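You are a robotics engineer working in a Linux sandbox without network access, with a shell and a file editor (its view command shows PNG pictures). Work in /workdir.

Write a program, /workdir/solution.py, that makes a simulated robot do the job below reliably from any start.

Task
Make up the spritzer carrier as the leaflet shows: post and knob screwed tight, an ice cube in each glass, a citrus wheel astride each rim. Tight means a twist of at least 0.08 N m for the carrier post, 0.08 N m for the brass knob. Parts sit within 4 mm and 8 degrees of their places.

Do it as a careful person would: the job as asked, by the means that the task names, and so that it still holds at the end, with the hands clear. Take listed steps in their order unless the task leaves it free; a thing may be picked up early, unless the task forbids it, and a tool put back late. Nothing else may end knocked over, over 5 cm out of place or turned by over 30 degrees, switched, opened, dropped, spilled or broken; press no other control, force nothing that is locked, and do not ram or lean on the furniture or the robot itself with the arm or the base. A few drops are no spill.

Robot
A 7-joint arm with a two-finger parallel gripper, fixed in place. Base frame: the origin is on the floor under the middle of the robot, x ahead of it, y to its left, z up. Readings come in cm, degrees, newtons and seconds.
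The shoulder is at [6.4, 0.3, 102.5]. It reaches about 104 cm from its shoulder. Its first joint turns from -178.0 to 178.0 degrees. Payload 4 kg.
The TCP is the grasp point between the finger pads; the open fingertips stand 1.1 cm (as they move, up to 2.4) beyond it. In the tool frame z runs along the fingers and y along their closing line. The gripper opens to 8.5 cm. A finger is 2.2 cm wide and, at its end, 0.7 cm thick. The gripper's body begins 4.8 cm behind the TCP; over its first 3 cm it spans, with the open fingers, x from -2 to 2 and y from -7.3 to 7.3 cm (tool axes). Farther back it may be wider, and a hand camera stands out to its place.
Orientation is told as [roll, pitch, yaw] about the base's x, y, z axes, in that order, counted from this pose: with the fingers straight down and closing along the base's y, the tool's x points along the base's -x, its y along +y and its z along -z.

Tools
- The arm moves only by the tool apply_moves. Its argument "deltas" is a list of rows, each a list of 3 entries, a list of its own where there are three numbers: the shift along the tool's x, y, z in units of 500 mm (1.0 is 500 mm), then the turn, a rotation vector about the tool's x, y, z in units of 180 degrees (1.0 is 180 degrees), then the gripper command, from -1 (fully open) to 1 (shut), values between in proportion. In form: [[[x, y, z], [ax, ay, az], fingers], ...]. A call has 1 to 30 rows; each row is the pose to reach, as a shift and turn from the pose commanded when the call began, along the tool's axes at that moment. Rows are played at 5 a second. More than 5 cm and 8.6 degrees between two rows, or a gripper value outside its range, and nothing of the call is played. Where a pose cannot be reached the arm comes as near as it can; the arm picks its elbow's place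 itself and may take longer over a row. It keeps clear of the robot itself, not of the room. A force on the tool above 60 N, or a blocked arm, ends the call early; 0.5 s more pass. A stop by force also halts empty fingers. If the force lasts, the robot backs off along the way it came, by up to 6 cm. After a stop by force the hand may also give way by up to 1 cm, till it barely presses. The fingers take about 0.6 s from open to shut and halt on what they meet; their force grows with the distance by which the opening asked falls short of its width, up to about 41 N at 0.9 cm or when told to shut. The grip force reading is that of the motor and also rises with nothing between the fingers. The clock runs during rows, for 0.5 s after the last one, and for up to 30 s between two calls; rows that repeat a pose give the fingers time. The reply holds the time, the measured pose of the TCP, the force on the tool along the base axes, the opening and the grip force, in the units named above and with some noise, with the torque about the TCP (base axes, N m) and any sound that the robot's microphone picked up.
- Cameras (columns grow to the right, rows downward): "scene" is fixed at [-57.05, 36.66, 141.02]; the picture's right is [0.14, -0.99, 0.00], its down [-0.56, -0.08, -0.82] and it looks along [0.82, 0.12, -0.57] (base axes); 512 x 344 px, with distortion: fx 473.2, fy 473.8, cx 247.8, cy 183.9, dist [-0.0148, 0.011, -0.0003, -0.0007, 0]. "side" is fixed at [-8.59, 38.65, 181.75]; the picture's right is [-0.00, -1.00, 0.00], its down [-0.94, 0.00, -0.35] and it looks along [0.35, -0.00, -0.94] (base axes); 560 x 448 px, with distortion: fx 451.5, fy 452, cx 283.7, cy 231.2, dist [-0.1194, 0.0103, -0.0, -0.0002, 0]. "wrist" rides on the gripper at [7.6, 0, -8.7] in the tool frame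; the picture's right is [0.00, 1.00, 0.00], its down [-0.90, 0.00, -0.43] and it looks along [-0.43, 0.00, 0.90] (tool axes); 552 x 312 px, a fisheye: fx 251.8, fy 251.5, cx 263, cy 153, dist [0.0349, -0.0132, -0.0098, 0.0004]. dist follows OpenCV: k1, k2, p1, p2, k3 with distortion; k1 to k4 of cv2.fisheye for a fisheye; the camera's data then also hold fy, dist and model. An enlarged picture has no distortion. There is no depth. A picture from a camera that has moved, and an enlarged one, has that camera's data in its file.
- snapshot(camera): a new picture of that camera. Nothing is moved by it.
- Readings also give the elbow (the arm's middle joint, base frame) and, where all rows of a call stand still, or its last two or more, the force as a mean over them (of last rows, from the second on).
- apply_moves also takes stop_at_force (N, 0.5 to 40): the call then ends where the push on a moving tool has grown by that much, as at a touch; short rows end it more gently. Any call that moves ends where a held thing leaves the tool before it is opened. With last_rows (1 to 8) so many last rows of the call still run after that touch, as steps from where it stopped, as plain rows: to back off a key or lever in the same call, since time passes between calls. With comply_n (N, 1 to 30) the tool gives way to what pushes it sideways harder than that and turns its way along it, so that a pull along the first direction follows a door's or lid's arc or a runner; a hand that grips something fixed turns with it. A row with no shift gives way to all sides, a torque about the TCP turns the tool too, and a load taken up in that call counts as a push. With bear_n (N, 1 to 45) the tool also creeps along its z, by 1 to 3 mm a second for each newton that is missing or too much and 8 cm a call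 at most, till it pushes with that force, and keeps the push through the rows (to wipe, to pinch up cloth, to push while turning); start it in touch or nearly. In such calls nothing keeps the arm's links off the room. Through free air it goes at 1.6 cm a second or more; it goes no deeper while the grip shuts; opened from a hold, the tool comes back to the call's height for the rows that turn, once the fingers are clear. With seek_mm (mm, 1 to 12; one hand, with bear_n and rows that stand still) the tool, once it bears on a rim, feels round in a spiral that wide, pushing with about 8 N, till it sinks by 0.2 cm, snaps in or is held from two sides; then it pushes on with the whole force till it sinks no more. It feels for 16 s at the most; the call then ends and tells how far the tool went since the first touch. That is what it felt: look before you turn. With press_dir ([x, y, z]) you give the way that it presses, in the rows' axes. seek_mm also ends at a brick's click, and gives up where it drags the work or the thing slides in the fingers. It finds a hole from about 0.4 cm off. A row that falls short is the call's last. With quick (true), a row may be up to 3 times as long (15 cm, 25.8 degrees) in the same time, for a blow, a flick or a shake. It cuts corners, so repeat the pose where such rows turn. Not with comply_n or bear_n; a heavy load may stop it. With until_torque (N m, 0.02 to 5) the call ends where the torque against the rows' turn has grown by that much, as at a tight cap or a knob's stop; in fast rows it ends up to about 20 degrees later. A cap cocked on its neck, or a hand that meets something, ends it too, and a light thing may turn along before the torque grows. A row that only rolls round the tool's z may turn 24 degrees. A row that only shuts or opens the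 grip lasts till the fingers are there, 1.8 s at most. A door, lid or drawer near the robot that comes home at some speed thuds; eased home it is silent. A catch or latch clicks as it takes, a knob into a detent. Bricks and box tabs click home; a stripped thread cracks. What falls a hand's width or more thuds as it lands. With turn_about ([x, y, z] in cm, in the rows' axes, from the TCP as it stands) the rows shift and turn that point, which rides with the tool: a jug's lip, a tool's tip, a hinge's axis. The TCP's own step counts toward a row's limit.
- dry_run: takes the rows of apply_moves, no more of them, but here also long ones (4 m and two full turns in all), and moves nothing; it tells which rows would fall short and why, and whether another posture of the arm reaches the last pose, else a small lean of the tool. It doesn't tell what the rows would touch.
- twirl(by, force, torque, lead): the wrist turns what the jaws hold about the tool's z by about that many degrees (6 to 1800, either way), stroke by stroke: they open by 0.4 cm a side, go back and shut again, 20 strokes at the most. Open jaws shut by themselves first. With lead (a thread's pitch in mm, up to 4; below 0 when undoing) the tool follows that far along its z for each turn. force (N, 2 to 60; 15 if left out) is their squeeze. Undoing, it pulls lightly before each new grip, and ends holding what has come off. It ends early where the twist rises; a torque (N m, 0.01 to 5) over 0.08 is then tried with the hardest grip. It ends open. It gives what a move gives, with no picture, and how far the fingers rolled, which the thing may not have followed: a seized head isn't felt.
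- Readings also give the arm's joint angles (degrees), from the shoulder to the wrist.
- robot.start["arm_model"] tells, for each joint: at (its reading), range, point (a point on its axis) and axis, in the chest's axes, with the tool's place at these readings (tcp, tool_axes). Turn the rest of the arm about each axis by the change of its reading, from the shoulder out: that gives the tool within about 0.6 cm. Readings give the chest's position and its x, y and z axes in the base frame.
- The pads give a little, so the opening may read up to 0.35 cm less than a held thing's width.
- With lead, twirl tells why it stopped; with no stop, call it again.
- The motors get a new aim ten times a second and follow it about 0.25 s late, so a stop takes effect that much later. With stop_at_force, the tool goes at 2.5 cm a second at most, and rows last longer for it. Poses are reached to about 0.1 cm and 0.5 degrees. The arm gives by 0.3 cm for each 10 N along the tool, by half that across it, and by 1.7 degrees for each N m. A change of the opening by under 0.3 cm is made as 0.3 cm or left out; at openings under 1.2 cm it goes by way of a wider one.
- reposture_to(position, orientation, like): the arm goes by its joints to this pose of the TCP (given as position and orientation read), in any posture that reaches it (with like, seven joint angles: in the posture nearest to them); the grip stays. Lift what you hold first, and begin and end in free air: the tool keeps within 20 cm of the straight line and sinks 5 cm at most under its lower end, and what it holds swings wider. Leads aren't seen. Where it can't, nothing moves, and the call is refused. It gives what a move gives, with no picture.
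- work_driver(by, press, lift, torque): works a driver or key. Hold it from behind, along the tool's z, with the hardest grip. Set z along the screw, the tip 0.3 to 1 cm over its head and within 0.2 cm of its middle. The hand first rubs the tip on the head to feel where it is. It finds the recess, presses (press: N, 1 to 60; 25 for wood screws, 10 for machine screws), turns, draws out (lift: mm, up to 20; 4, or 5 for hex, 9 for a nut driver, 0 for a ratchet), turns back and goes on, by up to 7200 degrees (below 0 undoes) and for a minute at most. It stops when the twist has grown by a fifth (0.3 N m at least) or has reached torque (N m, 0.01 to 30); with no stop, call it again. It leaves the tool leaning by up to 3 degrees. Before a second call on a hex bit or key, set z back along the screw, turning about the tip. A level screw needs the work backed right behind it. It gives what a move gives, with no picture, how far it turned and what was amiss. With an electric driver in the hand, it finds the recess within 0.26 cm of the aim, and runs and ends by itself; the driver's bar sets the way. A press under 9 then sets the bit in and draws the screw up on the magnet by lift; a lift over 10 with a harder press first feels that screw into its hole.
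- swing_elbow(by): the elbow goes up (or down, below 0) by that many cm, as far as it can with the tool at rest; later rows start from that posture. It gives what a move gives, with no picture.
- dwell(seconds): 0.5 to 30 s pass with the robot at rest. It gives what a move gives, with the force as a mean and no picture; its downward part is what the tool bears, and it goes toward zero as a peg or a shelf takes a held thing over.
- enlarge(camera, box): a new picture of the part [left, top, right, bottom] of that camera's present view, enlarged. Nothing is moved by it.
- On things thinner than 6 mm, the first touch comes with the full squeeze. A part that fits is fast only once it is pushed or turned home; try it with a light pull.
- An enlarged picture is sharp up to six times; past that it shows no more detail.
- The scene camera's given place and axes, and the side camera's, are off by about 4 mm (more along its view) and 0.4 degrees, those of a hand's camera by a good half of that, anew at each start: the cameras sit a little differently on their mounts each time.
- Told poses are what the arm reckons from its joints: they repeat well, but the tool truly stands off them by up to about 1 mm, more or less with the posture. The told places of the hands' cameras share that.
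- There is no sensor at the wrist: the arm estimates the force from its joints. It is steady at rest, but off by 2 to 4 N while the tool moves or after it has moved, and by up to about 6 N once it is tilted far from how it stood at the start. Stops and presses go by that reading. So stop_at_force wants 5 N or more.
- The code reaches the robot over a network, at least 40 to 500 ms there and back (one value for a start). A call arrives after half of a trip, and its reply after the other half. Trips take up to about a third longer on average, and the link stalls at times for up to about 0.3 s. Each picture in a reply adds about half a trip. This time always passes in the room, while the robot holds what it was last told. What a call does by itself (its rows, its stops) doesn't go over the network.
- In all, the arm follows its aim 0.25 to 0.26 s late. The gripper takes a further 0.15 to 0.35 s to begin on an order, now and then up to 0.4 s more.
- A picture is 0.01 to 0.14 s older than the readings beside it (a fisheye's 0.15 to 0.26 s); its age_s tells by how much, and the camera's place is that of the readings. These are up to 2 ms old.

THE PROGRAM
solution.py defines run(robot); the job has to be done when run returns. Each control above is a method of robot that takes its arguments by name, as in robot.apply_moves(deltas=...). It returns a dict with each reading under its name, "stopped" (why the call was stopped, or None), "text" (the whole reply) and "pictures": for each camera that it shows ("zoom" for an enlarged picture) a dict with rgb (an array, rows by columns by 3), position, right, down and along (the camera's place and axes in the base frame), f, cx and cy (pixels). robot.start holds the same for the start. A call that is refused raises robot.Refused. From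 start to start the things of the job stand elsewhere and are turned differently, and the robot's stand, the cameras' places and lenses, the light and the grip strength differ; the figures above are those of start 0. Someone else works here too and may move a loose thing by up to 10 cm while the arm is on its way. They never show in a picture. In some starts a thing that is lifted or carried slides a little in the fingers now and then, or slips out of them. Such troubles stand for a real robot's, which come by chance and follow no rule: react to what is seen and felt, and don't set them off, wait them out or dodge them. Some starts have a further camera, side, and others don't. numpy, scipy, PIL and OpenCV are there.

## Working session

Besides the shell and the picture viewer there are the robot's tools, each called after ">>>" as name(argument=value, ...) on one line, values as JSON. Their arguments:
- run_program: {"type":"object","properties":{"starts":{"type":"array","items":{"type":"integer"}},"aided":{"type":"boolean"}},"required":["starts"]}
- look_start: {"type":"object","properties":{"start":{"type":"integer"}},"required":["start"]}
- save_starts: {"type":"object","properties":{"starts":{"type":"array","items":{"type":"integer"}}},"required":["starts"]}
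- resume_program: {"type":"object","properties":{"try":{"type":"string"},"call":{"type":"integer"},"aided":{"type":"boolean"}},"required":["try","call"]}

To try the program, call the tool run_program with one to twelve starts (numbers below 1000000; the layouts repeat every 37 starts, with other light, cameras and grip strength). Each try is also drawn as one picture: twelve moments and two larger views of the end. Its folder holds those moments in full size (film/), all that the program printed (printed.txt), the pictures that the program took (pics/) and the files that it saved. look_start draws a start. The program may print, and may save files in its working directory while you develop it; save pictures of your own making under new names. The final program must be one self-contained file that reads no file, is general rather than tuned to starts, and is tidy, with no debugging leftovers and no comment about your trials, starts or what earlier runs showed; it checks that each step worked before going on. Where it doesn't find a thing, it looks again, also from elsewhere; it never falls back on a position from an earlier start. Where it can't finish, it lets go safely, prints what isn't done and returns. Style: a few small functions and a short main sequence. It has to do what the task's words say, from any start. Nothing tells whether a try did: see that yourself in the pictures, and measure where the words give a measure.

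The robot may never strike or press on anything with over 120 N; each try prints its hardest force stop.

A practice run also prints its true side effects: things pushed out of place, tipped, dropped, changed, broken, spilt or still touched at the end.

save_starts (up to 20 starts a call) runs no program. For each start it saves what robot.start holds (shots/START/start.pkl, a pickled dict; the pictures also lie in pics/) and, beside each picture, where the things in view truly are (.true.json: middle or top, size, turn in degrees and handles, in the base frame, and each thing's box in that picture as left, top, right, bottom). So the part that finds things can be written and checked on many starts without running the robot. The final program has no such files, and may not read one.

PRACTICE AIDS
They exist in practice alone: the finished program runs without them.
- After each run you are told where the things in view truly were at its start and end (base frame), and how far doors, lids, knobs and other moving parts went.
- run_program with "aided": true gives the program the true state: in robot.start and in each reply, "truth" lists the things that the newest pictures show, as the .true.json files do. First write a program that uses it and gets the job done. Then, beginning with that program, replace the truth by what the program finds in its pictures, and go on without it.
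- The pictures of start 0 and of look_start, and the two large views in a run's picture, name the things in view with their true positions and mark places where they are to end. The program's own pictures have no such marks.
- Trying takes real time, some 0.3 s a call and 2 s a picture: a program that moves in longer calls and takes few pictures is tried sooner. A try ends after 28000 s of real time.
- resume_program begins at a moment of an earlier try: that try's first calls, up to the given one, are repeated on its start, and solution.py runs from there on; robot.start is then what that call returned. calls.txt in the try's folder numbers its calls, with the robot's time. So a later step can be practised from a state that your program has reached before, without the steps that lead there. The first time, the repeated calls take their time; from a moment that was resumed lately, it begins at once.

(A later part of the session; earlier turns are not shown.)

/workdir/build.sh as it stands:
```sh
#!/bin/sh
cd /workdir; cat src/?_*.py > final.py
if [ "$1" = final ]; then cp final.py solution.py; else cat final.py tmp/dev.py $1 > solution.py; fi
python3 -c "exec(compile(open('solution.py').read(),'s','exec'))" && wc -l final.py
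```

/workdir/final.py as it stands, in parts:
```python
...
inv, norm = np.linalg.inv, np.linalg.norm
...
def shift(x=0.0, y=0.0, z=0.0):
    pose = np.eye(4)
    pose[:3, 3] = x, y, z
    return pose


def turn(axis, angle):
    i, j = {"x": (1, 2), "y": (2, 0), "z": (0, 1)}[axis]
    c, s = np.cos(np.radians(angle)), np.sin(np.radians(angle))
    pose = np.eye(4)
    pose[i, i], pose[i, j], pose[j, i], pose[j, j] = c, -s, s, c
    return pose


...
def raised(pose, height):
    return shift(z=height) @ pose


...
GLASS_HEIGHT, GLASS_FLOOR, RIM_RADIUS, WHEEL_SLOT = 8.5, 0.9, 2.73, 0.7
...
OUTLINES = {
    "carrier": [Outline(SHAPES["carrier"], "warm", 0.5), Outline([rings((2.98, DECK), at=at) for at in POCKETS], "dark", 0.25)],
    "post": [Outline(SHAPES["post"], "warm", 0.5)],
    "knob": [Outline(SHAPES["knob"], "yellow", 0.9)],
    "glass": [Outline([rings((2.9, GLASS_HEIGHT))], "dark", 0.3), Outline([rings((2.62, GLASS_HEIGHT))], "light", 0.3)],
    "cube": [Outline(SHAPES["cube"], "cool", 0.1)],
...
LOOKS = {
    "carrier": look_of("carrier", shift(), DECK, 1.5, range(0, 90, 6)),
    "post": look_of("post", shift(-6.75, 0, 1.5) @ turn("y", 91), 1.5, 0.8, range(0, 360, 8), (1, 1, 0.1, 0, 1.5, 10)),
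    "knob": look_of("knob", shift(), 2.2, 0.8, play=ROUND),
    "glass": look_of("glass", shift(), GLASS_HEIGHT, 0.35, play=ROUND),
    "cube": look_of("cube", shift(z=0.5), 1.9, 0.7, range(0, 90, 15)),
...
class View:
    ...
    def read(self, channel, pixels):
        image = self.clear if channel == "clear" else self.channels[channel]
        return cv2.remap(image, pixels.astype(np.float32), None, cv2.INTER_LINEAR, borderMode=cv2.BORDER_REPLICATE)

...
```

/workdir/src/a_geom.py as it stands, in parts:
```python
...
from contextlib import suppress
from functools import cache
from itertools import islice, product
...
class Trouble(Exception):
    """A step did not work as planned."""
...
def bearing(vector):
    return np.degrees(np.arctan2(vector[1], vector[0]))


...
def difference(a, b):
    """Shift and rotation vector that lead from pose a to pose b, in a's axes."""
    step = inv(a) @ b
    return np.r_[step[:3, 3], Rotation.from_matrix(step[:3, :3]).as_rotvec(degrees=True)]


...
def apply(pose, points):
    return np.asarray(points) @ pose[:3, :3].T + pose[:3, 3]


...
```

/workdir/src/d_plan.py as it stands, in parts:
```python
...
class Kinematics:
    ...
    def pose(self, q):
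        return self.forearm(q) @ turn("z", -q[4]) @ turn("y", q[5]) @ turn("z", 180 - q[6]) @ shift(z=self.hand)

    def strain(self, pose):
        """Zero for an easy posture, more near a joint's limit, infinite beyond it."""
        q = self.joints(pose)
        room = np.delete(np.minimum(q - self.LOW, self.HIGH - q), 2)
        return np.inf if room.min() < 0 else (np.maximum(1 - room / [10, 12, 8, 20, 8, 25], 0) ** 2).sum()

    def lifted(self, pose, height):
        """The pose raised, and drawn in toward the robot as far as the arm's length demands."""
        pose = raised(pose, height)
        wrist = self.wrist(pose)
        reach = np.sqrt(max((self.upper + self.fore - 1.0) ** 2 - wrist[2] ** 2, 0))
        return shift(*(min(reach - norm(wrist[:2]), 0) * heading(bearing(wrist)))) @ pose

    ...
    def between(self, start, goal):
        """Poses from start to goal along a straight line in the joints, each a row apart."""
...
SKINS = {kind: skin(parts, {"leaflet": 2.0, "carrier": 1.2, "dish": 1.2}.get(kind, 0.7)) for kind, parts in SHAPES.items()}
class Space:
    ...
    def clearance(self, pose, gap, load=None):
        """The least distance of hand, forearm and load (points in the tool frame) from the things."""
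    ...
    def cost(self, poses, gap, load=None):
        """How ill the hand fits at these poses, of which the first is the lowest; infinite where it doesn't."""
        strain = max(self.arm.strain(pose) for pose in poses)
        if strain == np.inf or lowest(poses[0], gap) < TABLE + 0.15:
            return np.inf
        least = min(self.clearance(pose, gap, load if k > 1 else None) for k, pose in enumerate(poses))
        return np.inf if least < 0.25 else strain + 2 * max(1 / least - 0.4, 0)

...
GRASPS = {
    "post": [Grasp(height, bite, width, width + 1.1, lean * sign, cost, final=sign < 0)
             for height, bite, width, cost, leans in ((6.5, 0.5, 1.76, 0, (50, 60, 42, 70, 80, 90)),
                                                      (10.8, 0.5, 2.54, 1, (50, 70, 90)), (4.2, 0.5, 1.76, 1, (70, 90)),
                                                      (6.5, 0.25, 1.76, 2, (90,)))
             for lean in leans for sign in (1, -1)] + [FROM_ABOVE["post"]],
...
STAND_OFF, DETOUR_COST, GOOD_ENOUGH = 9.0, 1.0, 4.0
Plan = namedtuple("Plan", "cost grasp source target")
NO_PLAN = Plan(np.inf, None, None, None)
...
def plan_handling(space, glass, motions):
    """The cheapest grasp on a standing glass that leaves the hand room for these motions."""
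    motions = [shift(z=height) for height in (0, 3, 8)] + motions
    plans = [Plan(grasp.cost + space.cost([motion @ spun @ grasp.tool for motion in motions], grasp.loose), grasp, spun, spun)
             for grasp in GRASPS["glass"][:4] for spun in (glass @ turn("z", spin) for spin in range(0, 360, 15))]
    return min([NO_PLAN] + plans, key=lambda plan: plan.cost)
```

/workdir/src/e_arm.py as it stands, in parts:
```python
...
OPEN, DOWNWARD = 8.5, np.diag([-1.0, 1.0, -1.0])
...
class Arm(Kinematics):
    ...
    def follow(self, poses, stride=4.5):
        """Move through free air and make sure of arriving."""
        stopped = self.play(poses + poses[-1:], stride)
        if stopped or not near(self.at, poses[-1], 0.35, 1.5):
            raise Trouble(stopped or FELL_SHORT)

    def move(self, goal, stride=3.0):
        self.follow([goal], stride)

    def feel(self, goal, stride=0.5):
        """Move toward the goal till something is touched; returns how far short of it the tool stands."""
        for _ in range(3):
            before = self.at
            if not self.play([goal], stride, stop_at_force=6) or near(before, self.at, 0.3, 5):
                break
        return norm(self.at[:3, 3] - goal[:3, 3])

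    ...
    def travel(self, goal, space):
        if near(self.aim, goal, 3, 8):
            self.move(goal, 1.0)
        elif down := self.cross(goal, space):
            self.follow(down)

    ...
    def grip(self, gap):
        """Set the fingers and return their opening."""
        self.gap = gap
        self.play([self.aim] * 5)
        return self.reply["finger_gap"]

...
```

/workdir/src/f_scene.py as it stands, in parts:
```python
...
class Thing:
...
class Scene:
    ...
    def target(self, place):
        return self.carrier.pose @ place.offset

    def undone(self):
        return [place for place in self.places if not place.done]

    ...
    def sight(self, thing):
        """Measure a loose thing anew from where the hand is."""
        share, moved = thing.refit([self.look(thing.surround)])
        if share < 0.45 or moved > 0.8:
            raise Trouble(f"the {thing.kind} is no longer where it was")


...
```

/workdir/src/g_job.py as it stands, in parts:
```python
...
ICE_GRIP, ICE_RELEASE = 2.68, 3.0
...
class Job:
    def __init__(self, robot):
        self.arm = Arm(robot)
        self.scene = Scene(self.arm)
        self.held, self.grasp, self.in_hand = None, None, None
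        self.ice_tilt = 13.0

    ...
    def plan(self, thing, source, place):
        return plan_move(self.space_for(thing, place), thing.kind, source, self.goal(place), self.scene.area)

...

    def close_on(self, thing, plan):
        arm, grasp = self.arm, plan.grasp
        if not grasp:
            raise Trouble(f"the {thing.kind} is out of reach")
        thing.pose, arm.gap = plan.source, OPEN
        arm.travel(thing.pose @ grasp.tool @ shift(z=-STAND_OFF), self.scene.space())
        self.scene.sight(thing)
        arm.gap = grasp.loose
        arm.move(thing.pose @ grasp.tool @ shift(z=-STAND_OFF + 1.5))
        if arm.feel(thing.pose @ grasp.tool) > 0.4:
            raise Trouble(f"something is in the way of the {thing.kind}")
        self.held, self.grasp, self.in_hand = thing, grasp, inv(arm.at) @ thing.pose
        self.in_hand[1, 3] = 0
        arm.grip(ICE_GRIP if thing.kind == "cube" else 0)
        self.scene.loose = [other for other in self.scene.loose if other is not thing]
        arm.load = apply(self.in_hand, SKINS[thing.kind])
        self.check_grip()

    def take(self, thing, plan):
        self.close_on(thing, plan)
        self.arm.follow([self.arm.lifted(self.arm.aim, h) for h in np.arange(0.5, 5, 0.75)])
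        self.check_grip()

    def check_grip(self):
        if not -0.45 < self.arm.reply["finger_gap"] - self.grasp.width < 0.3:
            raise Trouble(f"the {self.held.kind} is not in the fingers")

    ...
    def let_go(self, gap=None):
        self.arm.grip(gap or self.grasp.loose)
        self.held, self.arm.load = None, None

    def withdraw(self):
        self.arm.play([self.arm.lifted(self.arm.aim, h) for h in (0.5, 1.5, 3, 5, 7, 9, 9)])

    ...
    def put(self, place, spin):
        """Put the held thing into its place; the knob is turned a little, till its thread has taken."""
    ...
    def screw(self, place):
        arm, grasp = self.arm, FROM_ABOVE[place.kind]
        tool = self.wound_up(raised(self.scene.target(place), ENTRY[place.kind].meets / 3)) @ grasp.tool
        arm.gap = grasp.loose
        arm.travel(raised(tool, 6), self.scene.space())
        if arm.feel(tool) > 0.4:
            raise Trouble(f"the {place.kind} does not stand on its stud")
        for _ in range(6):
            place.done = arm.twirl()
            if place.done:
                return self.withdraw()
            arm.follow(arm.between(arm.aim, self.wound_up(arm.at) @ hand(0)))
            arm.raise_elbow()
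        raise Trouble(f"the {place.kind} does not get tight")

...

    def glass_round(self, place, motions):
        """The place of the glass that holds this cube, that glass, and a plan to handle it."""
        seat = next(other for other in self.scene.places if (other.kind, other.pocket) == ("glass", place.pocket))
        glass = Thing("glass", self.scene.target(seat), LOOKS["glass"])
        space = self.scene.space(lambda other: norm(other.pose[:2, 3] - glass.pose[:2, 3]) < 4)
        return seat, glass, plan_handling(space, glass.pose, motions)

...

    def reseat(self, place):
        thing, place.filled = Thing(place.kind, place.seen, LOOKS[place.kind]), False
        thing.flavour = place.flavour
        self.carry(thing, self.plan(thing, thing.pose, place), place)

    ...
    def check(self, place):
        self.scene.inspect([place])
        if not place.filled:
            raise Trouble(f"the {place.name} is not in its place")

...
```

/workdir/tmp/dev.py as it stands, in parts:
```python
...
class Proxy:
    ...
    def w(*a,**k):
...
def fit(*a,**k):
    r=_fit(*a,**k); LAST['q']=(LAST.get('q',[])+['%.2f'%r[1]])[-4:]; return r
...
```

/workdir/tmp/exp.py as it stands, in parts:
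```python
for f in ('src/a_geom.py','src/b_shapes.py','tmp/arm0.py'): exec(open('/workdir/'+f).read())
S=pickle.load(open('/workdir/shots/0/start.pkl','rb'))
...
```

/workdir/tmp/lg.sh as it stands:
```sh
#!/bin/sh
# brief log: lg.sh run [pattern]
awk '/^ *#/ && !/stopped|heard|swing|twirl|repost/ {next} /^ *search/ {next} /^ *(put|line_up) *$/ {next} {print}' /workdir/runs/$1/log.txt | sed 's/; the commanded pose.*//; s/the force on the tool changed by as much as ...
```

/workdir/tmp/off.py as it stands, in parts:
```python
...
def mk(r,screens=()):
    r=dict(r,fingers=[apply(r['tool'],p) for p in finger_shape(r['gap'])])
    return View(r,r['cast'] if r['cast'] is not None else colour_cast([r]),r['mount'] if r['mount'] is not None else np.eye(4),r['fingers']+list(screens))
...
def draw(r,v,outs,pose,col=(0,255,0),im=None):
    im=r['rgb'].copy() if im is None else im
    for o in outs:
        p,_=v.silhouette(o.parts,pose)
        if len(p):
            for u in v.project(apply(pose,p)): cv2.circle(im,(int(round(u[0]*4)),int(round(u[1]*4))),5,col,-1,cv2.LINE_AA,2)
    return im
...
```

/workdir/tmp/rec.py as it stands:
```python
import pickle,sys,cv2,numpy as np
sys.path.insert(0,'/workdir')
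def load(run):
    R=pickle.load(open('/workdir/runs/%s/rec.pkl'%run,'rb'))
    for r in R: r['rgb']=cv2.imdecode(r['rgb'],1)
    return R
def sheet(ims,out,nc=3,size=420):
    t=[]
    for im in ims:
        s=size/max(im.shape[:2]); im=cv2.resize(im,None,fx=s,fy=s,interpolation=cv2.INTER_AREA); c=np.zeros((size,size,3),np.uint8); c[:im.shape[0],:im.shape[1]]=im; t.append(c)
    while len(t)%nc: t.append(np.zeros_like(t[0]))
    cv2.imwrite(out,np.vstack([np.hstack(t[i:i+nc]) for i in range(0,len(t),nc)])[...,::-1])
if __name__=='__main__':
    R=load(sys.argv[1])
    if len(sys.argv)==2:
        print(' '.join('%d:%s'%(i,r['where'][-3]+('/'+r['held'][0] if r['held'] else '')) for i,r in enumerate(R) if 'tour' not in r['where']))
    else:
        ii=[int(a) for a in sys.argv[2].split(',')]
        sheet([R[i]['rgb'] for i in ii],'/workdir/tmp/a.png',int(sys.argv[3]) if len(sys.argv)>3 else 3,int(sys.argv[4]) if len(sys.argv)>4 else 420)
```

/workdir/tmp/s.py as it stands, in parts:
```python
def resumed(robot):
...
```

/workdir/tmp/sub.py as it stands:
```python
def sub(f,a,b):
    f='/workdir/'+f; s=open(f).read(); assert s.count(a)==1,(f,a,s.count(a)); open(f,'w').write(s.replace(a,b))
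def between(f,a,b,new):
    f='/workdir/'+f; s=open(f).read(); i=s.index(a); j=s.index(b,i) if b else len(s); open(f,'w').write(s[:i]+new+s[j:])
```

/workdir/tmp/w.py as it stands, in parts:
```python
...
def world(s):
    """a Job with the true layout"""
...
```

```bash
cd /workdir; cat tmp/off.py; cat > tmp/t1.py <<'E'
exec(open('/workdir/tmp/off.py').read())
exec(open('/workdir/tmp/s.py').read())
import pickle
st=pickle.load(open('/workdir/shots/1/start.pkl','rb'))
class R: start=st
job=resumed(R); sc=job.scene
for p in sc.places:
    if p.kind=='cube': p.filled=True
p=[p for p in sc.places if p.kind=='cube'][0]
seat=[p for p in sc.places if p.kind=='glass'][0]
g=sc.target(seat)
space=sc.space(lambda o: norm(o.pose[:2,3]-g[:2,3])<4)
for gr in GRASPS['glass'][:6]:
  print(gr.lean)
  for spin in range(0,360,15):
    t=g@turn('z',spin)@gr.tool
    ps=[raised(t,h) for h in (0,3,8)]
    s=[job.arm.strain(x) for x in ps]
    if s[0]<np.inf: print('  ',spin,np.round(s,1),np.round([space.clearance(x,gr.loose) for x in ps],2))
E
python3 tmp/t1.py | awk 'NF==1 || 1' | head -130; grep -n "close_on\|take glass" runs/034_start38/log.txt | head
```

```text
import sys; sys.path.insert(0,'/workdir/tmp')
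import rec
exec(open('/workdir/final.py').read())
np.set_printoptions(precision=2,suppress=True,linewidth=200,sign=' ')
def mk(r,screens=()):
    r=dict(r,fingers=[apply(r['tool'],p) for p in finger_shape(r['gap'])])
    return View(r,r['cast'] if r['cast'] is not None else colour_cast([r]),r['mount'] if r['mount'] is not None else np.eye(4),r['fingers']+list(screens))
def true(r,kind,xyz):
    ts=[t for t in r['truth'] or [] if kind in t['name'].split()[-1]]
    return min(ts,key=lambda t:norm(np.array(t['centre'])-xyz)) if ts else None
def draw(r,v,outs,pose,col=(0,255,0),im=None):
    im=r['rgb'].copy() if im is None else im
    for o in outs:
        p,_=v.silhouette(o.parts,pose)
        if len(p):
            for u in v.project(apply(pose,p)): cv2.circle(im,(int(round(u[0]*4)),int(round(u[1]*4))),5,col,-1,cv2.LINE_AA,2)
    return im
def fmt(p): return '(%.2f %.2f %.2f|%.1f t%.1f)'%(*p[:3,3],bearing(p[:,0]) if abs(p[2,2])>.7 else bearing(p[:,2]),angle_between(p[:3,2],UP))
0
5
   0 [  0.   0.  inf] [ 1.    0.9   1.34]
   15 [ 0.   0.   0.8] [ 0.15  0.74  2.53]
   30 [ 0.   0.   0.8] [-0.72  0.47  3.62]
   45 [  0.   0.  inf] [-0.74  0.47  4.77]
   60 [  0.   0.  inf] [-0.72  0.48  3.62]
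   75 [ 0.   0.6  inf] [ 0.15  0.74  2.53]
   90 [ 0.9  inf  inf] [ 1.    0.9   1.34]
   315 [  1.  inf  inf] [-0.62 -0.67  0.26]
   330 [ 0.1  0.7  inf] [-0.59 -0.7   0.13]
   345 [ 0.   0.1  inf] [-0.18 -0.22  0.12]
10
   0 [ 0.  0.  0.] [ 0.31  0.24  1.11]
   15 [ 0.  0.  0.] [ 0.14  0.23  2.28]
   30 [ 0.  0.  0.] [-1.03 -0.07  3.39]
   45 [ 0.  0.  0.] [-0.95 -0.16  4.51]
   60 [ 0.  0.  0.] [-1.03 -0.19  3.39]
   75 [ 0.  0.  0.] [ 0.14  0.23  2.28]
   90 [ 0.   0.1  inf] [ 0.42  0.24  1.11]
   315 [ 0.   0.2  inf] [-0.6  -0.66  0.24]
   330 [ 0.   0.   0.1] [-0.6  -0.68 -0.06]
   345 [ 0.  0.  0.] [-0.4  -0.65 -0.06]
20
   0 [ 0.  0.  0.] [-0.37 -0.86  0.58]
   15 [ 0.  0.  0.] [-0.9  -0.14  1.7 ]
   30 [ 0.  0.  0.] [-1.57 -0.91  2.84]
   45 [ 0.  0.  0.] [-1.79 -1.04  3.32]
   60 [ 0.  0.  0.] [-1.57 -0.91  2.84]
   75 [ 0.  0.  0.] [-0.9  -0.14  1.7 ]
   90 [ 0.  0.  0.] [-0.41 -0.86  0.58]
   315 [ 0.  0.  0.] [-0.41 -0.34  0.21]
   330 [ 0.  0.  0.] [-0.68 -0.68 -0.28]
   345 [ 0.  0.  0.] [-0.69 -0.99 -0.4 ]
30
   0 [ 0.  0.  0.] [-0.8  -0.99 -0.03]
   15 [ 0.2  0.   0. ] [-1.75 -0.99  1.  ]
   30 [ 0.2  0.   0. ] [-2.74 -1.27  2.1 ]
   45 [ 0.  0.  0.] [-2.73 -1.45  2.05]
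   60 [ 0.  0.  0.] [-2.74 -1.27  2.12]
   75 [ 0.  0.  0.] [-1.75 -1.14  1.  ]
   90 [ 0.  0.  0.] [-0.99 -0.99 -0.03]
   105 [  1.  inf  inf] [-0.68 -1.   -0.45]
   315 [ 0.  0.  0.] [-0.15 -0.18  0.23]
   330 [ 0.  0.  0.] [-0.47 -0.67 -0.3 ]
   345 [ 0.  0.  0.] [-0.7  -1.   -0.65]
40
   0 [ 0.4  0.2  0. ] [-0.8  -1.   -0.65]
   45 [ 0.5  0.3  0. ] [-2.81 -2.42  0.71]
   60 [ 0.  0.  0.] [-2.8  -2.12  0.82]
   75 [ 0.  0.  0.] [-1.73 -1.61  0.23]
   90 [ 0.  0.  0.] [-0.99 -0.99 -0.65]
   315 [ 0.  0.  0.] [ 0.43  0.18  0.31]
   330 [ 0.  0.  0.] [-0.47 -0.62 -0.31]
   345 [ 0.  0.  0.] [-0.67 -1.   -0.79]
157: take glass (23.53 45.11 74.00|0.0 t0.0) cost 5.3 (6.7, 1.7, 5.8, 7.6, 5, 0.4166666666666667, True, 0)
184: take glass (11.18 59.00 74.00|0.0 t0.0) cost 0.9 (6.7, 1.7, 5.8, 7.6, 0, 0.0, True, 0)
212: take glass (24.57 61.06 74.00|0.0 t0.0) cost 0.5 (6.7, 1.7, 5.8, 7.6, 0, 0.0, True, 0)
239: take glass (22.42 78.48 74.00|0.0 t0.0) cost 2.7 (6.7, 1.7, 5.8, 7.6, 20, 1.6666666666666667, True, 0)
```

```bash
cd /workdir; cat > tmp/e1.py <<'E'
exec(open('/workdir/tmp/sub.py').read())
between('src/d_plan.py','def plan_handling',None,'''def plan_handling(space, glass, motion):
    """The cheapest grasp on a standing glass that leaves room for a motion, which maps the tool's pose to a path."""
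    best = NO_PLAN
    for grasp, spin in product(GRASPS["glass"][:4], range(0, 360, 5)):
        spun = glass @ turn("z", spin)
        path = [spun @ grasp.tool, *motion(spun @ grasp.tool)]
        path += [space.arm.lifted(pose, height) for pose in (path[0], path[-1]) for height in (3, 8)]
        best = min(best, Plan(grasp.cost + space.cost(path, grasp.loose), grasp, spun, spun), key=lambda plan: plan.cost)
    return best
''')
E
python3 tmp/e1.py; ./build.sh final; cat > tmp/t2.py <<'E'
exec(open('/workdir/tmp/w.py').read())
from multiprocessing import Pool
def one(s):
    job=world(s); sc=job.scene; arm=job.arm; sc.loose=[]
    for p in sc.places: p.filled=p.kind!='wheel'
    out=[]
    for p in sc.places:
        if p.kind!='cube': continue
        seat=[o for o in sc.places if (o.kind,o.pocket)==('glass',p.pocket)][0]; g=sc.target(seat)
        space=sc.space(lambda o: norm(o.pose[:2,3]-g[:2,3])<4)
        tw=''.join('.' if plan_handling(space,g,lambda t:[g@turn('z',k*a)@inv(g)@t for k in (.5,1)]).grasp else 'X' for a in (-45,-25,-10,10,25,45))
        def sh(b):
            def m(t):
                t=arm.lifted(t,4.25); h=shift(*t[:3,3])@turn('z',b)
                return [h@shift(.7)@turn('y',13)@inv(h)@t,t]
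            return m
        s2=''.join('.' if plan_handling(space,g,sh(b)).grasp else 'X' for b in range(0,360,60))
        out.append(tw+' '+s2)
    return '%2d '%s+' | '.join(out)
t=time.time()
with Pool(8) as P_: print('\n'.join(P_.map(one,range(37))))
print(time.time()-t)
E
nproc; OMP_NUM_THREADS=1 timeout 560 python3 tmp/t2.py
```

```text
1450 final.py
2
```

```bash
cd /workdir; sed -i 's/product(GRASPS\["glass"\]\[:4\], range(0, 360, 5))/product(GRASPS["glass"][:4], range(0, 360, 15))/' src/d_plan.py; cat > tmp/e1.py <<'E'
exec(open('/workdir/tmp/sub.py').read())
between('src/d_plan.py','def plan_handling',None,'''def plan_handling(space, glass, motion):
    """The cheapest grasp on a standing glass that leaves room for a motion, which maps the tool's pose to a path."""
    best = NO_PLAN
    for grasp, spin in product(GRASPS["glass"][:4], range(0, 360, 15)):
        spun = glass @ turn("z", spin)
        tool = spun @ grasp.tool
        if grasp.cost + space.cost([tool], grasp.loose) < best.cost:
            path = [tool, *motion(tool)]
            path += [space.arm.lifted(pose, height) for pose in (tool, path[-1]) for height in (3, 8)]
            best = min(best, Plan(grasp.cost + space.cost(path, grasp.loose), grasp, spun, spun), key=lambda plan: plan.cost)
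    return best
''')
E
python3 tmp/e1.py; ./build.sh final; sed -i 's/Pool(8)/Pool(2)/; s/print(.\\n.\.join(P_.map(one,range(37))))/[print(x,flush=True) for x in P_.imap(one,range(37))]/' tmp/t2.py; OMP_NUM_THREADS=1 timeout 560 python3 tmp/t2.py
```

```text
1452 final.py
 0 ...... ...... | ...... ...... | ...... ...... | ...... ......
 1 XXX.XX XXXXX. | ...... ...... | ...... ...... | ...... .X....
 2 ...... ...... | ...... ...... | ...... ...... | ...... ......
 3 ...... ...... | ...... ...... | ...... ...... | ...... ......
 4 ...... ...... | ...... ...... | ...... ...... | ...... ......
 5 ...... ...... | ...... ...... | ...... ...... | ...... ......
 6 ...... ...... | ...... ...... | ...... ...... | ...... ......
 7 ...... ...... | ...... ...... | ...... ...... | ...... ......
 8 ...... ...... | ...... ...... | ...... ...... | ...... ......
 9 ...... ...... | ...... ...... | ...... ...... | ...... ......
10 ...... ...... | ...... ...... | ...... ...... | ...... ......
11 ...... ...... | ...... ...... | ...... ...... | ...... ......
12 ...... ...... | ...... ...... | ...... ...... | ...... ......
13 ...... ...... | ...... ...... | ...... ...... | ...... ......
14 ...... ...... | ...... ...... | ...... ...... | ...... ......
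15 X....X ...... | ...... ...... | ...... ...... | ...... ......
16 ...... ...... | ...... ...... | ...... ...... | ...... ......
17 ...... ...... | ...... ...... | ...... ...... | ...... ......
18 ...... ...... | ...... ...... | ...... ...... | ...... ......
19 ...... ...... | ...... ...... | ...... ...... | ...... ......
20 ...... ...... | ...... ...... | ...... ...... | ...... ......
21 ...... ...... | ...... ...... | ...... ...... | ...... ......
22 ...... ...... | ...... ...... | ...... ...... | ...... ......
23 ...... ...... | ...... ...... | ...... .X.... | X....X .X....
24 ...... ...... | ...... ...... | ...... ...... | X....X .X....
25 ...... ...... | ...... ...... | ...... ...... | ...... ......
26 ...... ...... | ...... ...... | ...... ...... | ...... ......
27 ...... ...... | ...... ...... | ...... ...... | ...... ......
```

```bash
cd /workdir; cat > tmp/e1.py <<'E'
exec(open('/workdir/tmp/sub.py').read())
sub('src/d_plan.py','product(GRASPS["glass"][:4], range(0, 360, 15))','product(GRASPS["glass"][:4], range(0, 360, 5))')
between('src/g_job.py','    def glass_round','    def reseat','''    def handle_glass(self, place, motions):
        """Grip this cube's glass so that the first possible of the motions can follow; returns that motion."""
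        glass = Thing("glass", self.scene.target(self.scene.seat(place)), LOOKS["glass"])
        space = self.scene.space(lambda other: norm(other.pose[:2, 3] - glass.pose[:2, 3]) < 4)
        for motion in motions:
            if (plan := plan_handling(space, glass.pose, motion)).grasp:
                self.close_on(glass, plan)
                return motion
        raise Trouble("the glass is out of reach")

    def turn_ice(self, place):
        """Turn the glass in its pocket, as far as there is room, till the cube is square with the carrier."""
        target = self.scene.target(place)

        def turning(angle, tool):
            return [target @ turn("z", share * angle) @ inv(target) @ tool for share in (0.5, 1)]

        twist = -difference(target, place.seen)[5]
        motion = self.handle_glass(place, [partial(turning, twist / parts) for parts in (1, 2, 3)])
        self.arm.follow(motion(self.arm.aim))
        self.let_go()
        self.withdraw()

    def shake_ice(self, place):
        """Lift the glass, tilt it almost till the cube slides, and jerk that to the middle, some 3 mm at a time."""
        scene, seat = self.scene, self.scene.seat(place)
        slide = (scene.target(place) - place.seen)[:3, 3]

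        def shaking(direction, tool):
            lifts = [self.arm.lifted(tool, height) for height in (0.5, 1.5, 3, 4.25)]
            hinge = shift(*lifts[-1][:3, 3]) @ turn("z", direction)
            jerks = [(1, 0.7), (1, 0), (1, 0)] * max(round(norm(slide) / 0.3), 1)
            steps = [(share, 0) for share in (0, 0.4, 0.75, 0.95, 1, 1)] + jerks + [(share, 0) for share in (0.8, 0.4, 0)]
            return lifts + [hinge @ shift(jerk) @ turn("y", share * self.ice_tilt) @ inv(hinge) @ lifts[-1]
                            for share, jerk in steps]

        motion = self.handle_glass(place, [partial(shaking, bearing(slide) + aside) for aside in (0, 30, -30)])
        spin = inv(scene.target(seat)) @ self.held.pose
        self.arm.follow(motion(self.arm.aim))
        self.put(seat, turn("z", bearing(spin[:, 0])))
        self.check(place)
        left = (scene.target(place) - place.seen)[:3, 3] @ slide / (slide @ slide)
        self.ice_tilt += 2 * np.clip(left, -1, 1)

''')
between('src/g_job.py','    def close_on','    def check_grip','''    def close_on(self, thing, plan):
        arm, grasp = self.arm, plan.grasp
        thing.pose, arm.gap = plan.source, OPEN
        arm.travel(thing.pose @ grasp.tool @ shift(z=-STAND_OFF), self.scene.space())
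        self.scene.sight(thing)
        arm.gap = grasp.loose
        arm.move(thing.pose @ grasp.tool @ shift(z=-STAND_OFF + 1.5))
        if arm.feel(thing.pose @ grasp.tool) > 0.4:
            raise Trouble(f"something is in the way of the {thing.kind}")
        self.held, self.grasp, self.in_hand = thing, grasp, inv(arm.at) @ thing.pose
        self.in_hand[1, 3] = 0
        arm.grip(ICE_GRIP if thing.kind == "cube" else 0)
        self.scene.loose = [other for other in self.scene.loose if other is not thing]
        arm.load = apply(self.in_hand, SKINS[thing.kind])
        self.check_grip()

    def take(self, thing, plan):
        if not plan.grasp:
            raise Trouble(f"the {thing.kind} is out of reach")
        self.close_on(thing, plan)
        self.arm.follow([self.arm.lifted(self.arm.aim, h) for h in np.arange(0.5, 5, 0.75)])
        self.check_grip()

''')
sub('src/f_scene.py','''    def undone(self):''','''    def seat(self, place):
        """The place of the glass that goes with this cube or wheel."""
        return next(other for other in self.places if (other.kind, other.pocket) == ("glass", place.pocket))

    def undone(self):''')
sub('src/a_geom.py','import cache','import cache, partial')
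E
python3 tmp/e1.py; python3 tmp/mks.py 034_start38 56; cat tmp/s.py tmp/x7.py > tmp/x.py; ./build.sh tmp/x.py
```

```text
1463 final.py
```

>>> resume_program(try="034_start38", call=252)

```text
start 38: the program ran to its end; ended at 1105 s after 124 calls; force stops 0; side effects: none; picture: runs/042_start38/film.png
truly, at the start (base frame, cm): spritzer carrier middle [42.8, 54.9, 76.0], turned 38.0 degrees; spritzer glass middle [23.5, 45.1, 78.2], turned -132.0 degrees; berry ice cube middle [46.9, 22.7, 75.9], turned -54.0 degrees; lime wheel middle [58.4, 43.8, 76.9], turned 49.0 degrees; spritzer glass middle [11.1, 59.1, 78.2], turned 6.0 degrees; berry ice cube middle [50.9, 18.3, 75.9], turned -50.0 degrees; lemon wheel middle [62.3, 40.4, 76.9], turned 49.0 degrees; spritzer glass middle [24.5, 61.0, 78.2], turned 19.0 degrees; berry ice cube middle [51.4, 26.8, 75.9], turned -46.0 degrees; lime wheel middle [66.3, 37.0, 76.9], turned 49.0 degrees; spritzer glass middle [22.3, 78.5, 78.2], turned -22.0 degrees; berry ice cube middle [55.4, 22.3, 75.9], turned -42.0 degrees; lemon wheel middle [70.2, 33.6, 76.9], turned 49.0 degrees; carrier post middle [15.9, 69.5, 75.4], turned 121.0 degrees; brass knob middle [34.1, 77.0, 75.6], turned -172.0 degrees; ice dish middle [51.1, 22.5, 74.6], turned -48.0 degrees
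truly, at the end (base frame, cm): spritzer carrier middle [42.5, 55.0, 76.0], turned 36.0 degrees; spritzer glass middle [43.7, 62.4, 79.4], turned -71.0 degrees; berry ice cube middle [35.0, 56.1, 77.5], turned -145.0 degrees; lime wheel middle [58.4, 43.8, 76.9], turned 49.0 degrees; spritzer glass middle [50.1, 53.8, 79.4], turned 42.0 degrees; lemon wheel middle [62.3, 40.4, 76.9], turned 49.0 degrees; spritzer glass middle [35.1, 56.3, 79.4], turned 69.0 degrees; berry ice cube middle [41.3, 47.5, 77.5], turned 35.0 degrees; lime wheel middle [66.3, 37.0, 76.9], turned 49.0 degrees; spritzer glass middle [41.4, 47.4, 79.4], turned 13.0 degrees; berry ice cube middle [43.8, 62.3, 77.5], turned -55.0 degrees; lemon wheel middle [70.2, 33.6, 76.9], turned 49.0 degrees; carrier post middle [42.5, 55.0, 83.6], turned -95.0 degrees; brass knob middle [42.5, 55.0, 91.0], turned -114.0 degrees; leaflet middle [65.0, 65.8, 87.3], turned -48.0 degrees; garnish holder middle [64.3, 38.7, 75.8], turned -41.0 degrees
10 done 133 s  ['turn_ice', 'turn_ice', 'turn_ice', 'shake_ice', 'shake_ice', 'shake_ice', 'shake_ice'] c 0.20/-0 c 0.18/-0 c 0.08/-1 c 0.16/3
```

```bash
cd /workdir; sh tmp/lg.sh 042_start38 150 | tail -n +14
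```

```text
 close_on glass (43.82 62.51 75.20|35.8 t0.0) cost 4.6 (6.7, 1.7, 5.8, 7.6, 5, 0.4166666666666667, True, 0)
 -> sight 0.89 [ 43.79 62.48 79.45] 
 -> track_carrier q0.93 (42.65 54.97 74.00|36.3 t0.0)
 -> judge cube True False q0.89,0.16,0.89 off [ -0.07 -0.11 0. 0. 0. -12.56] 
 turn_ice 
 close_on glass (43.80 62.51 75.20|36.3 t0.0) cost 4.7 (6.7, 1.7, 5.8, 7.6, 5, 0.4166666666666667, True, 0)
 -> sight 0.88 [ 43.81 62.48 79.45] 
 -> track_carrier q0.94 (42.62 54.98 74.00|35.8 t0.0)
 -> judge cube True True q0.89,0.89,0.89 off [-0.17 -0.14 0. 0. 0. -0.18] 
fill ==== cube (35.10 56.20 76.10|35.8 t0.0)
 turn_ice 
 close_on glass (35.10 56.20 75.20|35.8 t0.0) cost 1.2 (6.7, 1.7, 5.8, 7.6, 0, 0.0, True, 0)
 -> sight 0.93 [ 35.12 56.28 79.45] 
 -> track_carrier q0.94 (42.59 54.95 74.00|35.8 t0.0)
 -> judge cube True True q0.89,0.89,0.89 off [-0.13 -0.05 0. 0. 0. -0.36] 
fill ==== cube (41.37 47.43 76.10|35.8 t0.0)
 shake_ice 
 close_on glass (41.37 47.43 75.20|35.8 t0.0) cost 0.6 (6.7, 1.7, 5.8, 7.6, 0, 0.0, True, 0)
 -> sight 0.89 [ 41.3 47.48 79.45] 
 -> track_carrier q0.83 (42.59 54.95 74.00|35.8 t0.0)
 -> measure_held q0.85,0.86,0.49,0.09 [ 41.37 47.44 83.37] vs plan [-0.04 0. 0.07 0.09 0.24 0.01] 
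 -> lower -0.07
 -> track_carrier q0.94 (42.55 55.00 74.00|35.9 t0.0)
 -> judge cube True False q0.89,0.37,0.89 off [-0.01 -0.61 0. 0. 0. -2.48] 
 -> track_carrier q0.94 (42.58 54.99 74.00|35.9 t0.0)
 -> judge cube True False q0.89,0.35,0.89 off [-0.01 -0.61 0. 0. 0. -2.55] 
 shake_ice 
 close_on glass (41.37 47.46 75.20|35.9 t0.0) cost 0.5 (6.7, 1.7, 5.8, 7.6, 0, 0.0, True, 0)
 -> sight 0.89 [ 41.38 47.45 79.45] 
 -> track_carrier q0.84 (42.58 54.99 74.00|35.9 t0.0)
 -> measure_held q0.86,0.87,0.48,0.10 [ 41.39 47.49 83.46] vs plan [ 0. -0.01 0.05 -0.09 0.13 -0.17] 
 -> lower -0.07
 -> track_carrier q0.94 (42.54 55.01 74.00|35.9 t0.0)
 -> judge cube True False q0.39,0.37,0.89 off [ 0.02 0.73 0. 0. 0. -1.87] 
 -> track_carrier q0.94 (42.56 54.99 74.00|35.9 t0.0)
 -> judge cube True False q0.35,0.44,0.87 off [ 0.03 0.73 0. 0. 0. -2. ] 
 shake_ice 
 close_on glass (41.35 47.46 75.20|35.9 t0.0) cost 0.5 (6.7, 1.7, 5.8, 7.6, 0, 0.0, True, 0)
 -> sight 0.94 [ 41.42 47.44 79.45] 
 -> track_carrier q0.84 (42.56 54.99 74.00|35.9 t0.0)
 -> measure_held q0.96,0.96,0.16,0.16 [ 41.35 47.38 83.39] vs plan [-0.03 -0.02 0.04 -0.12 -0.15 -0.06] 
 -> lower -0.03
 -> track_carrier q0.94 (42.57 54.98 74.00|35.9 t0.0)
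 -> judge cube True False q0.89,0.89,0.89 off [ 0.01 0.51 0. 0. 0. -0.76] 
 -> track_carrier q0.94 (42.58 54.99 74.00|35.9 t0.0)
 -> judge cube True False q0.89,0.87,0.89 off [ 0.01 0.51 0. 0. 0. -0.77] 
 shake_ice 
 close_on glass (41.37 47.46 75.20|35.9 t0.0) cost 0.5 (6.7, 1.7, 5.8, 7.6, 0, 0.0, True, 0)
 -> sight 0.89 [ 41.33 47.62 79.45] 
 -> track_carrier q0.91 (42.58 54.99 74.00|35.9 t0.0)
 -> measure_held q0.92,0.92,0.15,0.16 [ 41.41 47.45 83.46] vs plan [-0.02 -0.02 0.07 0.09 0.32 0.03] 
 -> lower -0.01
 -> track_carrier q0.94 (42.56 55.00 74.00|35.9 t0.0)
 -> judge cube True True q0.89,0.89,0.89 off [ 0.03 0.04 0. 0. 0. -0.94] 
 -> track_carrier q0.94 (42.56 55.01 74.00|35.9 t0.0)
 -> judge cube True True q0.89,0.89,0.89 off [ 0.03 0.03 0. 0. 0. -0.88] 
-> track_carrier q0.98 (42.61 54.98 74.00|35.8 t0.0)
-> judge post True True q0.00 off [ 0. 0. 0.4 0. 0. -0. ] 
-> judge knob True True q0.94 off [-0.03 0.02 0.05 0. 0. -0. ] 
-> judge glass True True q0.85 off [-0.09 -0.07 -0.05 0. 0. -0. ] 
-> judge cube True True q0.89,0.89,0.89 off [-0.13 -0.15 0. 0. 0. -0.24] 
-> judge glass True True q0.83 off [ 0.08 0.01 -0.05 0. 0. -0. ] 
-> judge cube True True q0.89,0.89,0.89 off [-0.16 -0.08 0. 0. 0. -0.36] 
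-> judge glass True True q0.85 off [ 0.01 0.03 -0.04 0. 0. -0. ] 
-> judge cube True True q0.89,0.89,0.89 off [ 0.01 0.08 0. 0. 0. -0.86] 
-> judge glass True True q0.87 off [ 0.08 0.06 -0.03 0. 0. -0. ] 
-> judge cube True True q0.89,0.89,0.89 off [ 0.14 -0.09 0. 0. 0. 2.6 ] 
real 133.73215866088867
```

```bash
cd /workdir; cat > tmp/e1.py <<'E'
exec(open('/workdir/tmp/sub.py').read())
sub('src/g_job.py','self.ice_tilt = 13.0','self.ice_tilt = 14.0')
sub('src/g_job.py','self.ice_tilt += 2 * np.clip(left, -1, 1)','self.ice_tilt += np.clip(left, -1, 1)')
sub('src/g_job.py','''        for _ in range(6):
            if not place.filled:''','''        for _ in range(8):
            if not place.filled:''')
E
python3 tmp/e1.py; ./build.sh
```

```text
1463 final.py
```

>>> run_program(starts=[85,87])

```text
start 85: the program ran to its end; ended at 1100 s after 378 calls; force stops 0; side effects: none; picture: runs/043_start85/film.png
truly, at the start (base frame, cm): spritzer carrier middle [42.2, 38.1, 76.0], turned -153.0 degrees; spritzer glass middle [28.7, 58.5, 78.2], turned 8.0 degrees; berry ice cube middle [48.4, 15.7, 75.9], turned -54.0 degrees; lime wheel middle [64.9, 35.0, 76.9], turned 16.0 degrees; spritzer glass middle [18.2, 45.4, 78.2], turned -162.0 degrees; berry ice cube middle [52.5, 11.2, 75.9], turned -50.0 degrees; lemon wheel middle [66.4, 30.0, 76.9], turned 16.0 degrees; spritzer glass middle [14.9, 70.7, 78.2], turned -147.0 degrees; berry ice cube middle [52.9, 19.7, 75.9], turned -46.0 degrees; lime wheel middle [67.8, 25.0, 76.9], turned 16.0 degrees; spritzer glass middle [8.2, 53.3, 78.2], turned -96.0 degrees; berry ice cube middle [56.9, 15.3, 75.9], turned -42.0 degrees; lemon wheel middle [69.3, 20.0, 76.9], turned 16.0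 degrees; carrier post middle [41.6, 61.6, 75.4], turned 91.0 degrees; brass knob middle [35.6, 75.0, 75.6], turned -120.0 degrees
truly, at the end (base frame, cm): spritzer carrier middle [42.1, 38.2, 76.0], turned -159.0 degrees; spritzer glass middle [35.2, 41.2, 79.4], turned 119.0 degrees; berry ice cube middle [49.2, 35.1, 77.5], turned 21.0 degrees; lime wheel middle [37.9, 28.6, 83.0], turned 67.0 degrees; spritzer glass middle [45.3, 45.1, 79.4], turned -51.0 degrees; berry ice cube middle [45.2, 45.0, 77.5], turned 22.0 degrees; lemon wheel middle [32.7, 42.3, 83.0], turned 156.0 degrees; spritzer glass middle [39.1, 31.2, 79.4], turned -169.0 degrees; berry ice cube middle [35.2, 41.3, 77.5], turned -66.0 degrees; lime wheel middle [46.3, 47.6, 83.0], turned 66.0 degrees; spritzer glass middle [49.1, 35.1, 79.4], turned -75.0 degrees; berry ice cube middle [39.0, 31.1, 77.5], turned -68.0 degrees; lemon wheel middle [51.6, 34.0, 83.0], turned -24.0 degrees; carrier post middle [42.1, 38.2, 83.6], turned 28.0 degrees; brass knob middle [42.1, 38.2, 91.0], turned -75.0 degrees; leaflet middle [64.3, 61.4, 87.3], turned -45.0 degrees
14 done 500 s  ['post:close_on the post is not in the fingers', 'shake_ice', 'turn_ice'] c 0.14/1 c 0.06/3 c 0.07/1 c 0.05/1 w 0.07/0 w 0.06/0 w 0.01/1 w 0.08/-0

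start 87: the program ran to its end; ended at 1051 s after 377 calls; force stops 0; side effects: none; picture: runs/043_start87/film.png
truly, at the start (base frame, cm): spritzer carrier middle [31.9, 43.7, 76.0], turned 118.0 degrees; spritzer glass middle [12.8, 53.1, 78.2], turned 94.0 degrees; berry ice cube middle [41.7, 21.7, 75.9], turned -48.0 degrees; lime wheel middle [51.9, 34.8, 76.9], turned 55.0 degrees; spritzer glass middle [2.2, 69.8, 78.2], turned -161.0 degrees; berry ice cube middle [46.2, 17.7, 75.9], turned -44.0 degrees; lemon wheel middle [56.2, 31.9, 76.9], turned 55.0 degrees; spritzer glass middle [41.1, 59.8, 78.2], turned 90.0 degrees; berry ice cube middle [45.7, 26.1, 75.9], turned -40.0 degrees; lime wheel middle [60.5, 28.9, 76.9], turned 55.0 degrees; spritzer glass middle [33.0, 70.4, 78.2], turned 31.0 degrees; berry ice cube middle [50.2, 22.1, 75.9], turned -36.0 degrees; lemon wheel middle [64.8, 25.9, 76.9], turned 55.0 degrees; carrier post middle [52.3, 49.2, 75.4], turned 53.0 degrees; brass knob middle [24.1, 84.2, 75.6], turned -46.0 degrees; ice dish middle [45.9, 21.9, 74.6], turned -42.0 degrees
truly, at the end (base frame, cm): spritzer carrier middle [31.8, 43.7, 76.0], turned 117.0 degrees; spritzer glass middle [34.3, 50.9, 79.4], turned -149.0 degrees; berry ice cube middle [29.6, 36.4, 77.5], turned -63.0 degrees; lime wheel middle [41.6, 40.4, 83.0], turned -18.0 degrees; spritzer glass middle [24.6, 46.0, 79.4], turned -44.0 degrees; berry ice cube middle [24.6, 46.1, 77.5], turned -63.0 degrees; lemon wheel middle [35.1, 53.5, 83.0], turned 72.0 degrees; spritzer glass middle [39.2, 41.4, 79.4], turned 146.0 degrees; berry ice cube middle [39.2, 41.3, 77.5], turned -63.0 degrees; lime wheel middle [22.0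, 46.9, 83.0], turned 162.0 degrees; spritzer glass middle [29.5, 36.5, 79.4], turned -2.0 degrees; berry ice cube middle [34.3, 50.8, 77.5], turned 20.0 degrees; lemon wheel middle [28.6, 33.8, 83.0], turned 72.0 degrees; carrier post middle [31.8, 43.7, 83.6], turned 140.0 degrees; brass knob middle [31.8, 43.7, 91.0], turned 1.0 degrees; ice dish middle [45.9, 21.9, 74.6], turned -42.0 degrees
14 done 483 s  ['shake_ice', 'shake_ice', 'shake_ice'] c 0.02/0 c 0.07/0 c 0.05/0 c 0.12/-7 w 0.06/-0 w 0.03/1 w 0.08/-0 w 0.09/-0
```

```bash
cd /workdir; ls runs/043_start85 | head -20; grep -n "TROUBLE" -B14 -A6 runs/043_start85/log.txt | cut -c1-200 | head -60; sh tmp/lg.sh 043_start87 150 | grep -A32 -m1 -B3 shake_ice | grep "judge\|shake"; sh tmp/lg.sh 043_start87 150 | grep "judge \(post\|knob\)"; sh tmp/lg.sh 043_start85 150 | grep "judge \(post\|knob\|cube\)"
```

```text
calls.txt
film
film.png
log.txt
pics
printed.txt
rec.pkl
solution.py
28- search ['cube'] 1.9 48,16:0.94 57,15:0.92 52,11:0.90 53,20:0.89 55,63:0.38 1,24:0.30 82,57:0.20 16,-10:0.13
29- search ['wheel'] 3.6 65,35:0.84 69,20:0.83 68,25:0.69 66,30:0.64 41,56:0.42 44,55:0.27 75,64:0.24 35,74:0.21
30- search ['knob'] 2.2 36,75:0.84 75,66:0.52 42,57:0.32 70,20:0.29 63,65:0.22 -10,22:0.21 66,29:0.20 68,24:0.20
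31- search ['glass'] 8.5 18,45:0.97 15,71:0.96 29,58:0.95 8,53:0.93 67,54:0.36 68,48:0.30 62,55:0.28 -13,38:0.24
32--> survey mount [-0.07  0.    0.27 -0.18 -0.11  0.09] carrier (42.21 37.99 74.00|26.5 t0.0) post(41.74 54.78 75.53|91.0 t91.0) cube(48.40 15.62 74.50|37.1 t0.0) cube(56.86 15.21 74.50|48.1 t0.0) cu
33-fill ==== post (42.21 37.99 76.80|26.5 t0.0)
34- close_on post (41.74 54.78 75.53|91.0 t91.0) cost 4.3 (6.5, 0.5, 1.76, 2.8600000000000003, 90, 0, False, 0)
35-  #24 apply_m 13  t 64.0 r36 [39.65, 61.28, 97.45] F [0.7, -1.7, -1.2] gap 8.53 0.0 q64,61,-9,18,17,96,25 
36-  #25 apply_m 6  t 66.0 r37 [39.75, 61.46, 86.16] F [1.5, -1.0, 0.5] gap 8.53 0.1 q62,62,-8,37,18,77,20 
37-  #26 pic11 [139, 0, 371, 231]
38-  -> sight 0.96 [ 41.65  61.78  75.33] 
39-  #27 apply_m 2  t 68.3 r38 [40.02, 61.43, 84.62] F [1.1, -0.7, 0.4] gap 2.84 0.1 q62,63,-9,39,18,75,20 
40-  #28 apply_m 16 {'stop_at_force': 6} t 72.3 r39 [41.34, 61.24, 77.18] F [1.8, -1.2, 0.7] gap 2.84 0.1 q61,68,-8,41,18,67,20 
41-  #29 apply_m 5  t 74.6 r40 [41.32, 61.26, 77.22] F [1.7, -1.4, 0.9] gap 0.0 26.6 q61,68,-8,41,18,67,20 
42:  TROUBLE in close_on the post is not in the fingers
43-Looking again: the post is not in the fingers.
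44-recover 
45- #30 apply_m 7  t 76.8 r41 [41.3, 61.25, 86.24] F [0.9, -1.1, -0.2] gap 0.0 26.6 q61,63,-8,35,17,78,22 
46- #31 apply_m 5  t 79.4 r41 [41.31, 61.24, 86.19] F [0.9, -1.2, -0.2] gap 8.53 0.0 q61,63,-8,35,17,78,22 
47-survey 
48- #32 apply_m 15  t 83.3 r42 [33.44, 31.85, 110.08] F [-0.7, 0.4, 0.0] gap 8.53 0.0 q43,15,-7,79,2,86,-1 
 -> judge cube True False q0.89,0.20,0.89 off [ 0.23 -0.33 0. 0. 0. -7.92] 
 shake_ice 
 -> judge cube True False q0.89,0.27,0.56 off [-0.47 0.48 0. 0. 0. -7.07] 
 -> judge cube True False q0.89,0.27,0.89 off [-0.48 0.49 0. 0. 0. -7.04] 
 shake_ice 
 -> judge cube True False q0.89,0.31,0.89 off [-0.26 0.13 0. 0. 0. -7.05] 
 -> judge cube True False q0.89,0.38,0.89 off [-0.25 0.13 0. 0. 0. -6.84] 
 shake_ice 
 -> judge cube True True q0.89,0.56,0.89 off [-0.1 0.05 0. 0. 0. -6.75] 
 -> judge cube True True q0.89,0.49,0.89 off [-0.1 0.06 0. 0. 0. -6.9 ] 
 -> judge post True False q0.73 off [-0. 0.01 0.29 0. 0. 0. ] 
 -> judge post True True q0.67 off [ 0. 0.01 -0.04 0. 0. 0. ] 
 -> judge knob True False q0.94 off [-0.02 0.01 0.74 0. 0. 0. ] 
 -> judge knob True True q0.94 off [-0.01 0.01 0.08 0. 0. -0. ] 
-> judge post True True q0.00 off [ 0. 0. 0.31 0. 0. 0. ] 
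-> judge knob True True q0.90 off [-0.02 0.02 0.11 0. 0. 0. ] 
 -> judge post False False q0.00 off [-0. 0. 0.4 0. 0. -0. ] 
 -> judge post True False q0.68 off [ 0.01 -0.01 0.23 0. 0. 0. ] 
 -> judge post True True q0.68 off [ 0.02 -0. -0.1 0. 0. 0. ] 
 -> judge knob True False q0.94 off [-0. -0.01 0.69 0. 0. 0. ] 
 -> judge knob True True q0.93 off [-0. 0.01 0.04 0. 0. -0. ] 
 -> judge cube True True q0.89,0.89,0.89 off [-0.09 -0.1 0. 0. 0. 1. ] 
 -> judge cube True True q0.89,0.89,0.89 off [ 0.03 -0.01 0. 0. 0. 0.11] 
 -> judge cube True True q0.89,0.89,0.89 off [ 0.04 0.07 0. 0. 0. 2.48] 
 -> judge cube True False q0.90,0.90,0.33 off [ 0.42 0.09 0. 0. 0. 13.78] 
 -> judge cube True False q0.90,0.90,0.19 off [-0.11 -0.04 0. 0. 0. 13.76] 
 -> judge cube True False q0.90,0.90,0.27 off [-0.11 -0.04 0. 0. 0. 13.6 ] 
 -> judge cube True True q0.90,0.90,0.90 off [-0.08 0.02 0. 0. 0. 0.4 ] 
-> judge post True True q0.00 off [-0. -0. 0.4 0. 0. -0. ] 
-> judge knob True True q0.85 off [-0.02 0.01 0.01 0. 0. -0. ] 
-> judge cube True True q0.78,0.78,0.78 off [-0.09 -0.1 0. 0. 0. 0.88] 
-> judge cube True True q0.78,0.78,0.56 off [-0. 0.06 0. 0. 0. 2.83] 
-> judge cube True True q0.79,0.79,0.77 off [-0.06 0.01 0. 0. 0. 0.55] 
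-> judge cube True True q0.76,0.73,0.76 off [ 0.05 0. 0. 0. 0. 0.8 ] 
```

```bash
cd /workdir; cat > tmp/t3.py <<'E'
exec(open('/workdir/tmp/off.py').read())
import pickle
ims=[]
for run in ('043_start87','042_start38','043_start85'):
  R=pickle.load(open('/workdir/runs/%s/rec.pkl'%run,'rb'))
  for i,r in enumerate(R):
    if 'shake_ice' in r['where'] and 'look_at_held' in r['where']:
        r['rgb']=cv2.imdecode(r['rgb'],1); v=mk(r)
        g=r['tool']@r['held'][1]; g,q=fit(OUTLINES['glass'],[v],g,(0.1,0.1,0.3,0,0,0),0.5)
        g=shift(*g[:3,3])@turn('z',bearing(r['carrier'][:,0]))
        t=g@shift(z=GLASS_FLOOR)
        p,q=max((fit(OUTLINES['cube'],[v],t@turn('z',y),(0.5,0.5,0,0,0,15),0.7) for y in (0,30,-30)),key=lambda x:x[1])
        print(run,i,q,difference(t,p)); ims.append(cv2.resize(draw(r,v,OUTLINES['cube'],p),(330,330)))
while len(ims)%4: ims.append(0*ims[0])
cv2.imwrite('tmp/a.png',np.vstack([np.hstack(ims[k:k+4]) for k in range(0,len(ims),4)])[...,::-1])
E
python3 tmp/t3.py
```

```text
043_start87 47 0.5 [-0.43  0.33  0.    0.    0.   -3.45]
043_start87 52 0.5523809523809524 [ -0.22   0.11   0.     0.     0.   -11.73]
043_start87 57 0.4857142857142857 [-0.05  0.04  0.    0.    0.   -6.52]
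042_start38 12 0.5294117647058824 [-0.05 -0.52  0.    0.    0.    1.41]
042_start38 17 0.44660194174757284 [ 0.03  0.7   0.    0.    0.   -1.76]
042_start38 22 0.4807692307692308 [ 0.08  0.93  0.    0.    0.   -3.02]
042_start38 27 0.5533980582524272 [ 0.02  0.05  0.    0.    0.   -0.41]
043_start85 73 0.5420560747663551 [  0.12  -0.46   0.     0.     0.   -32.32]
```

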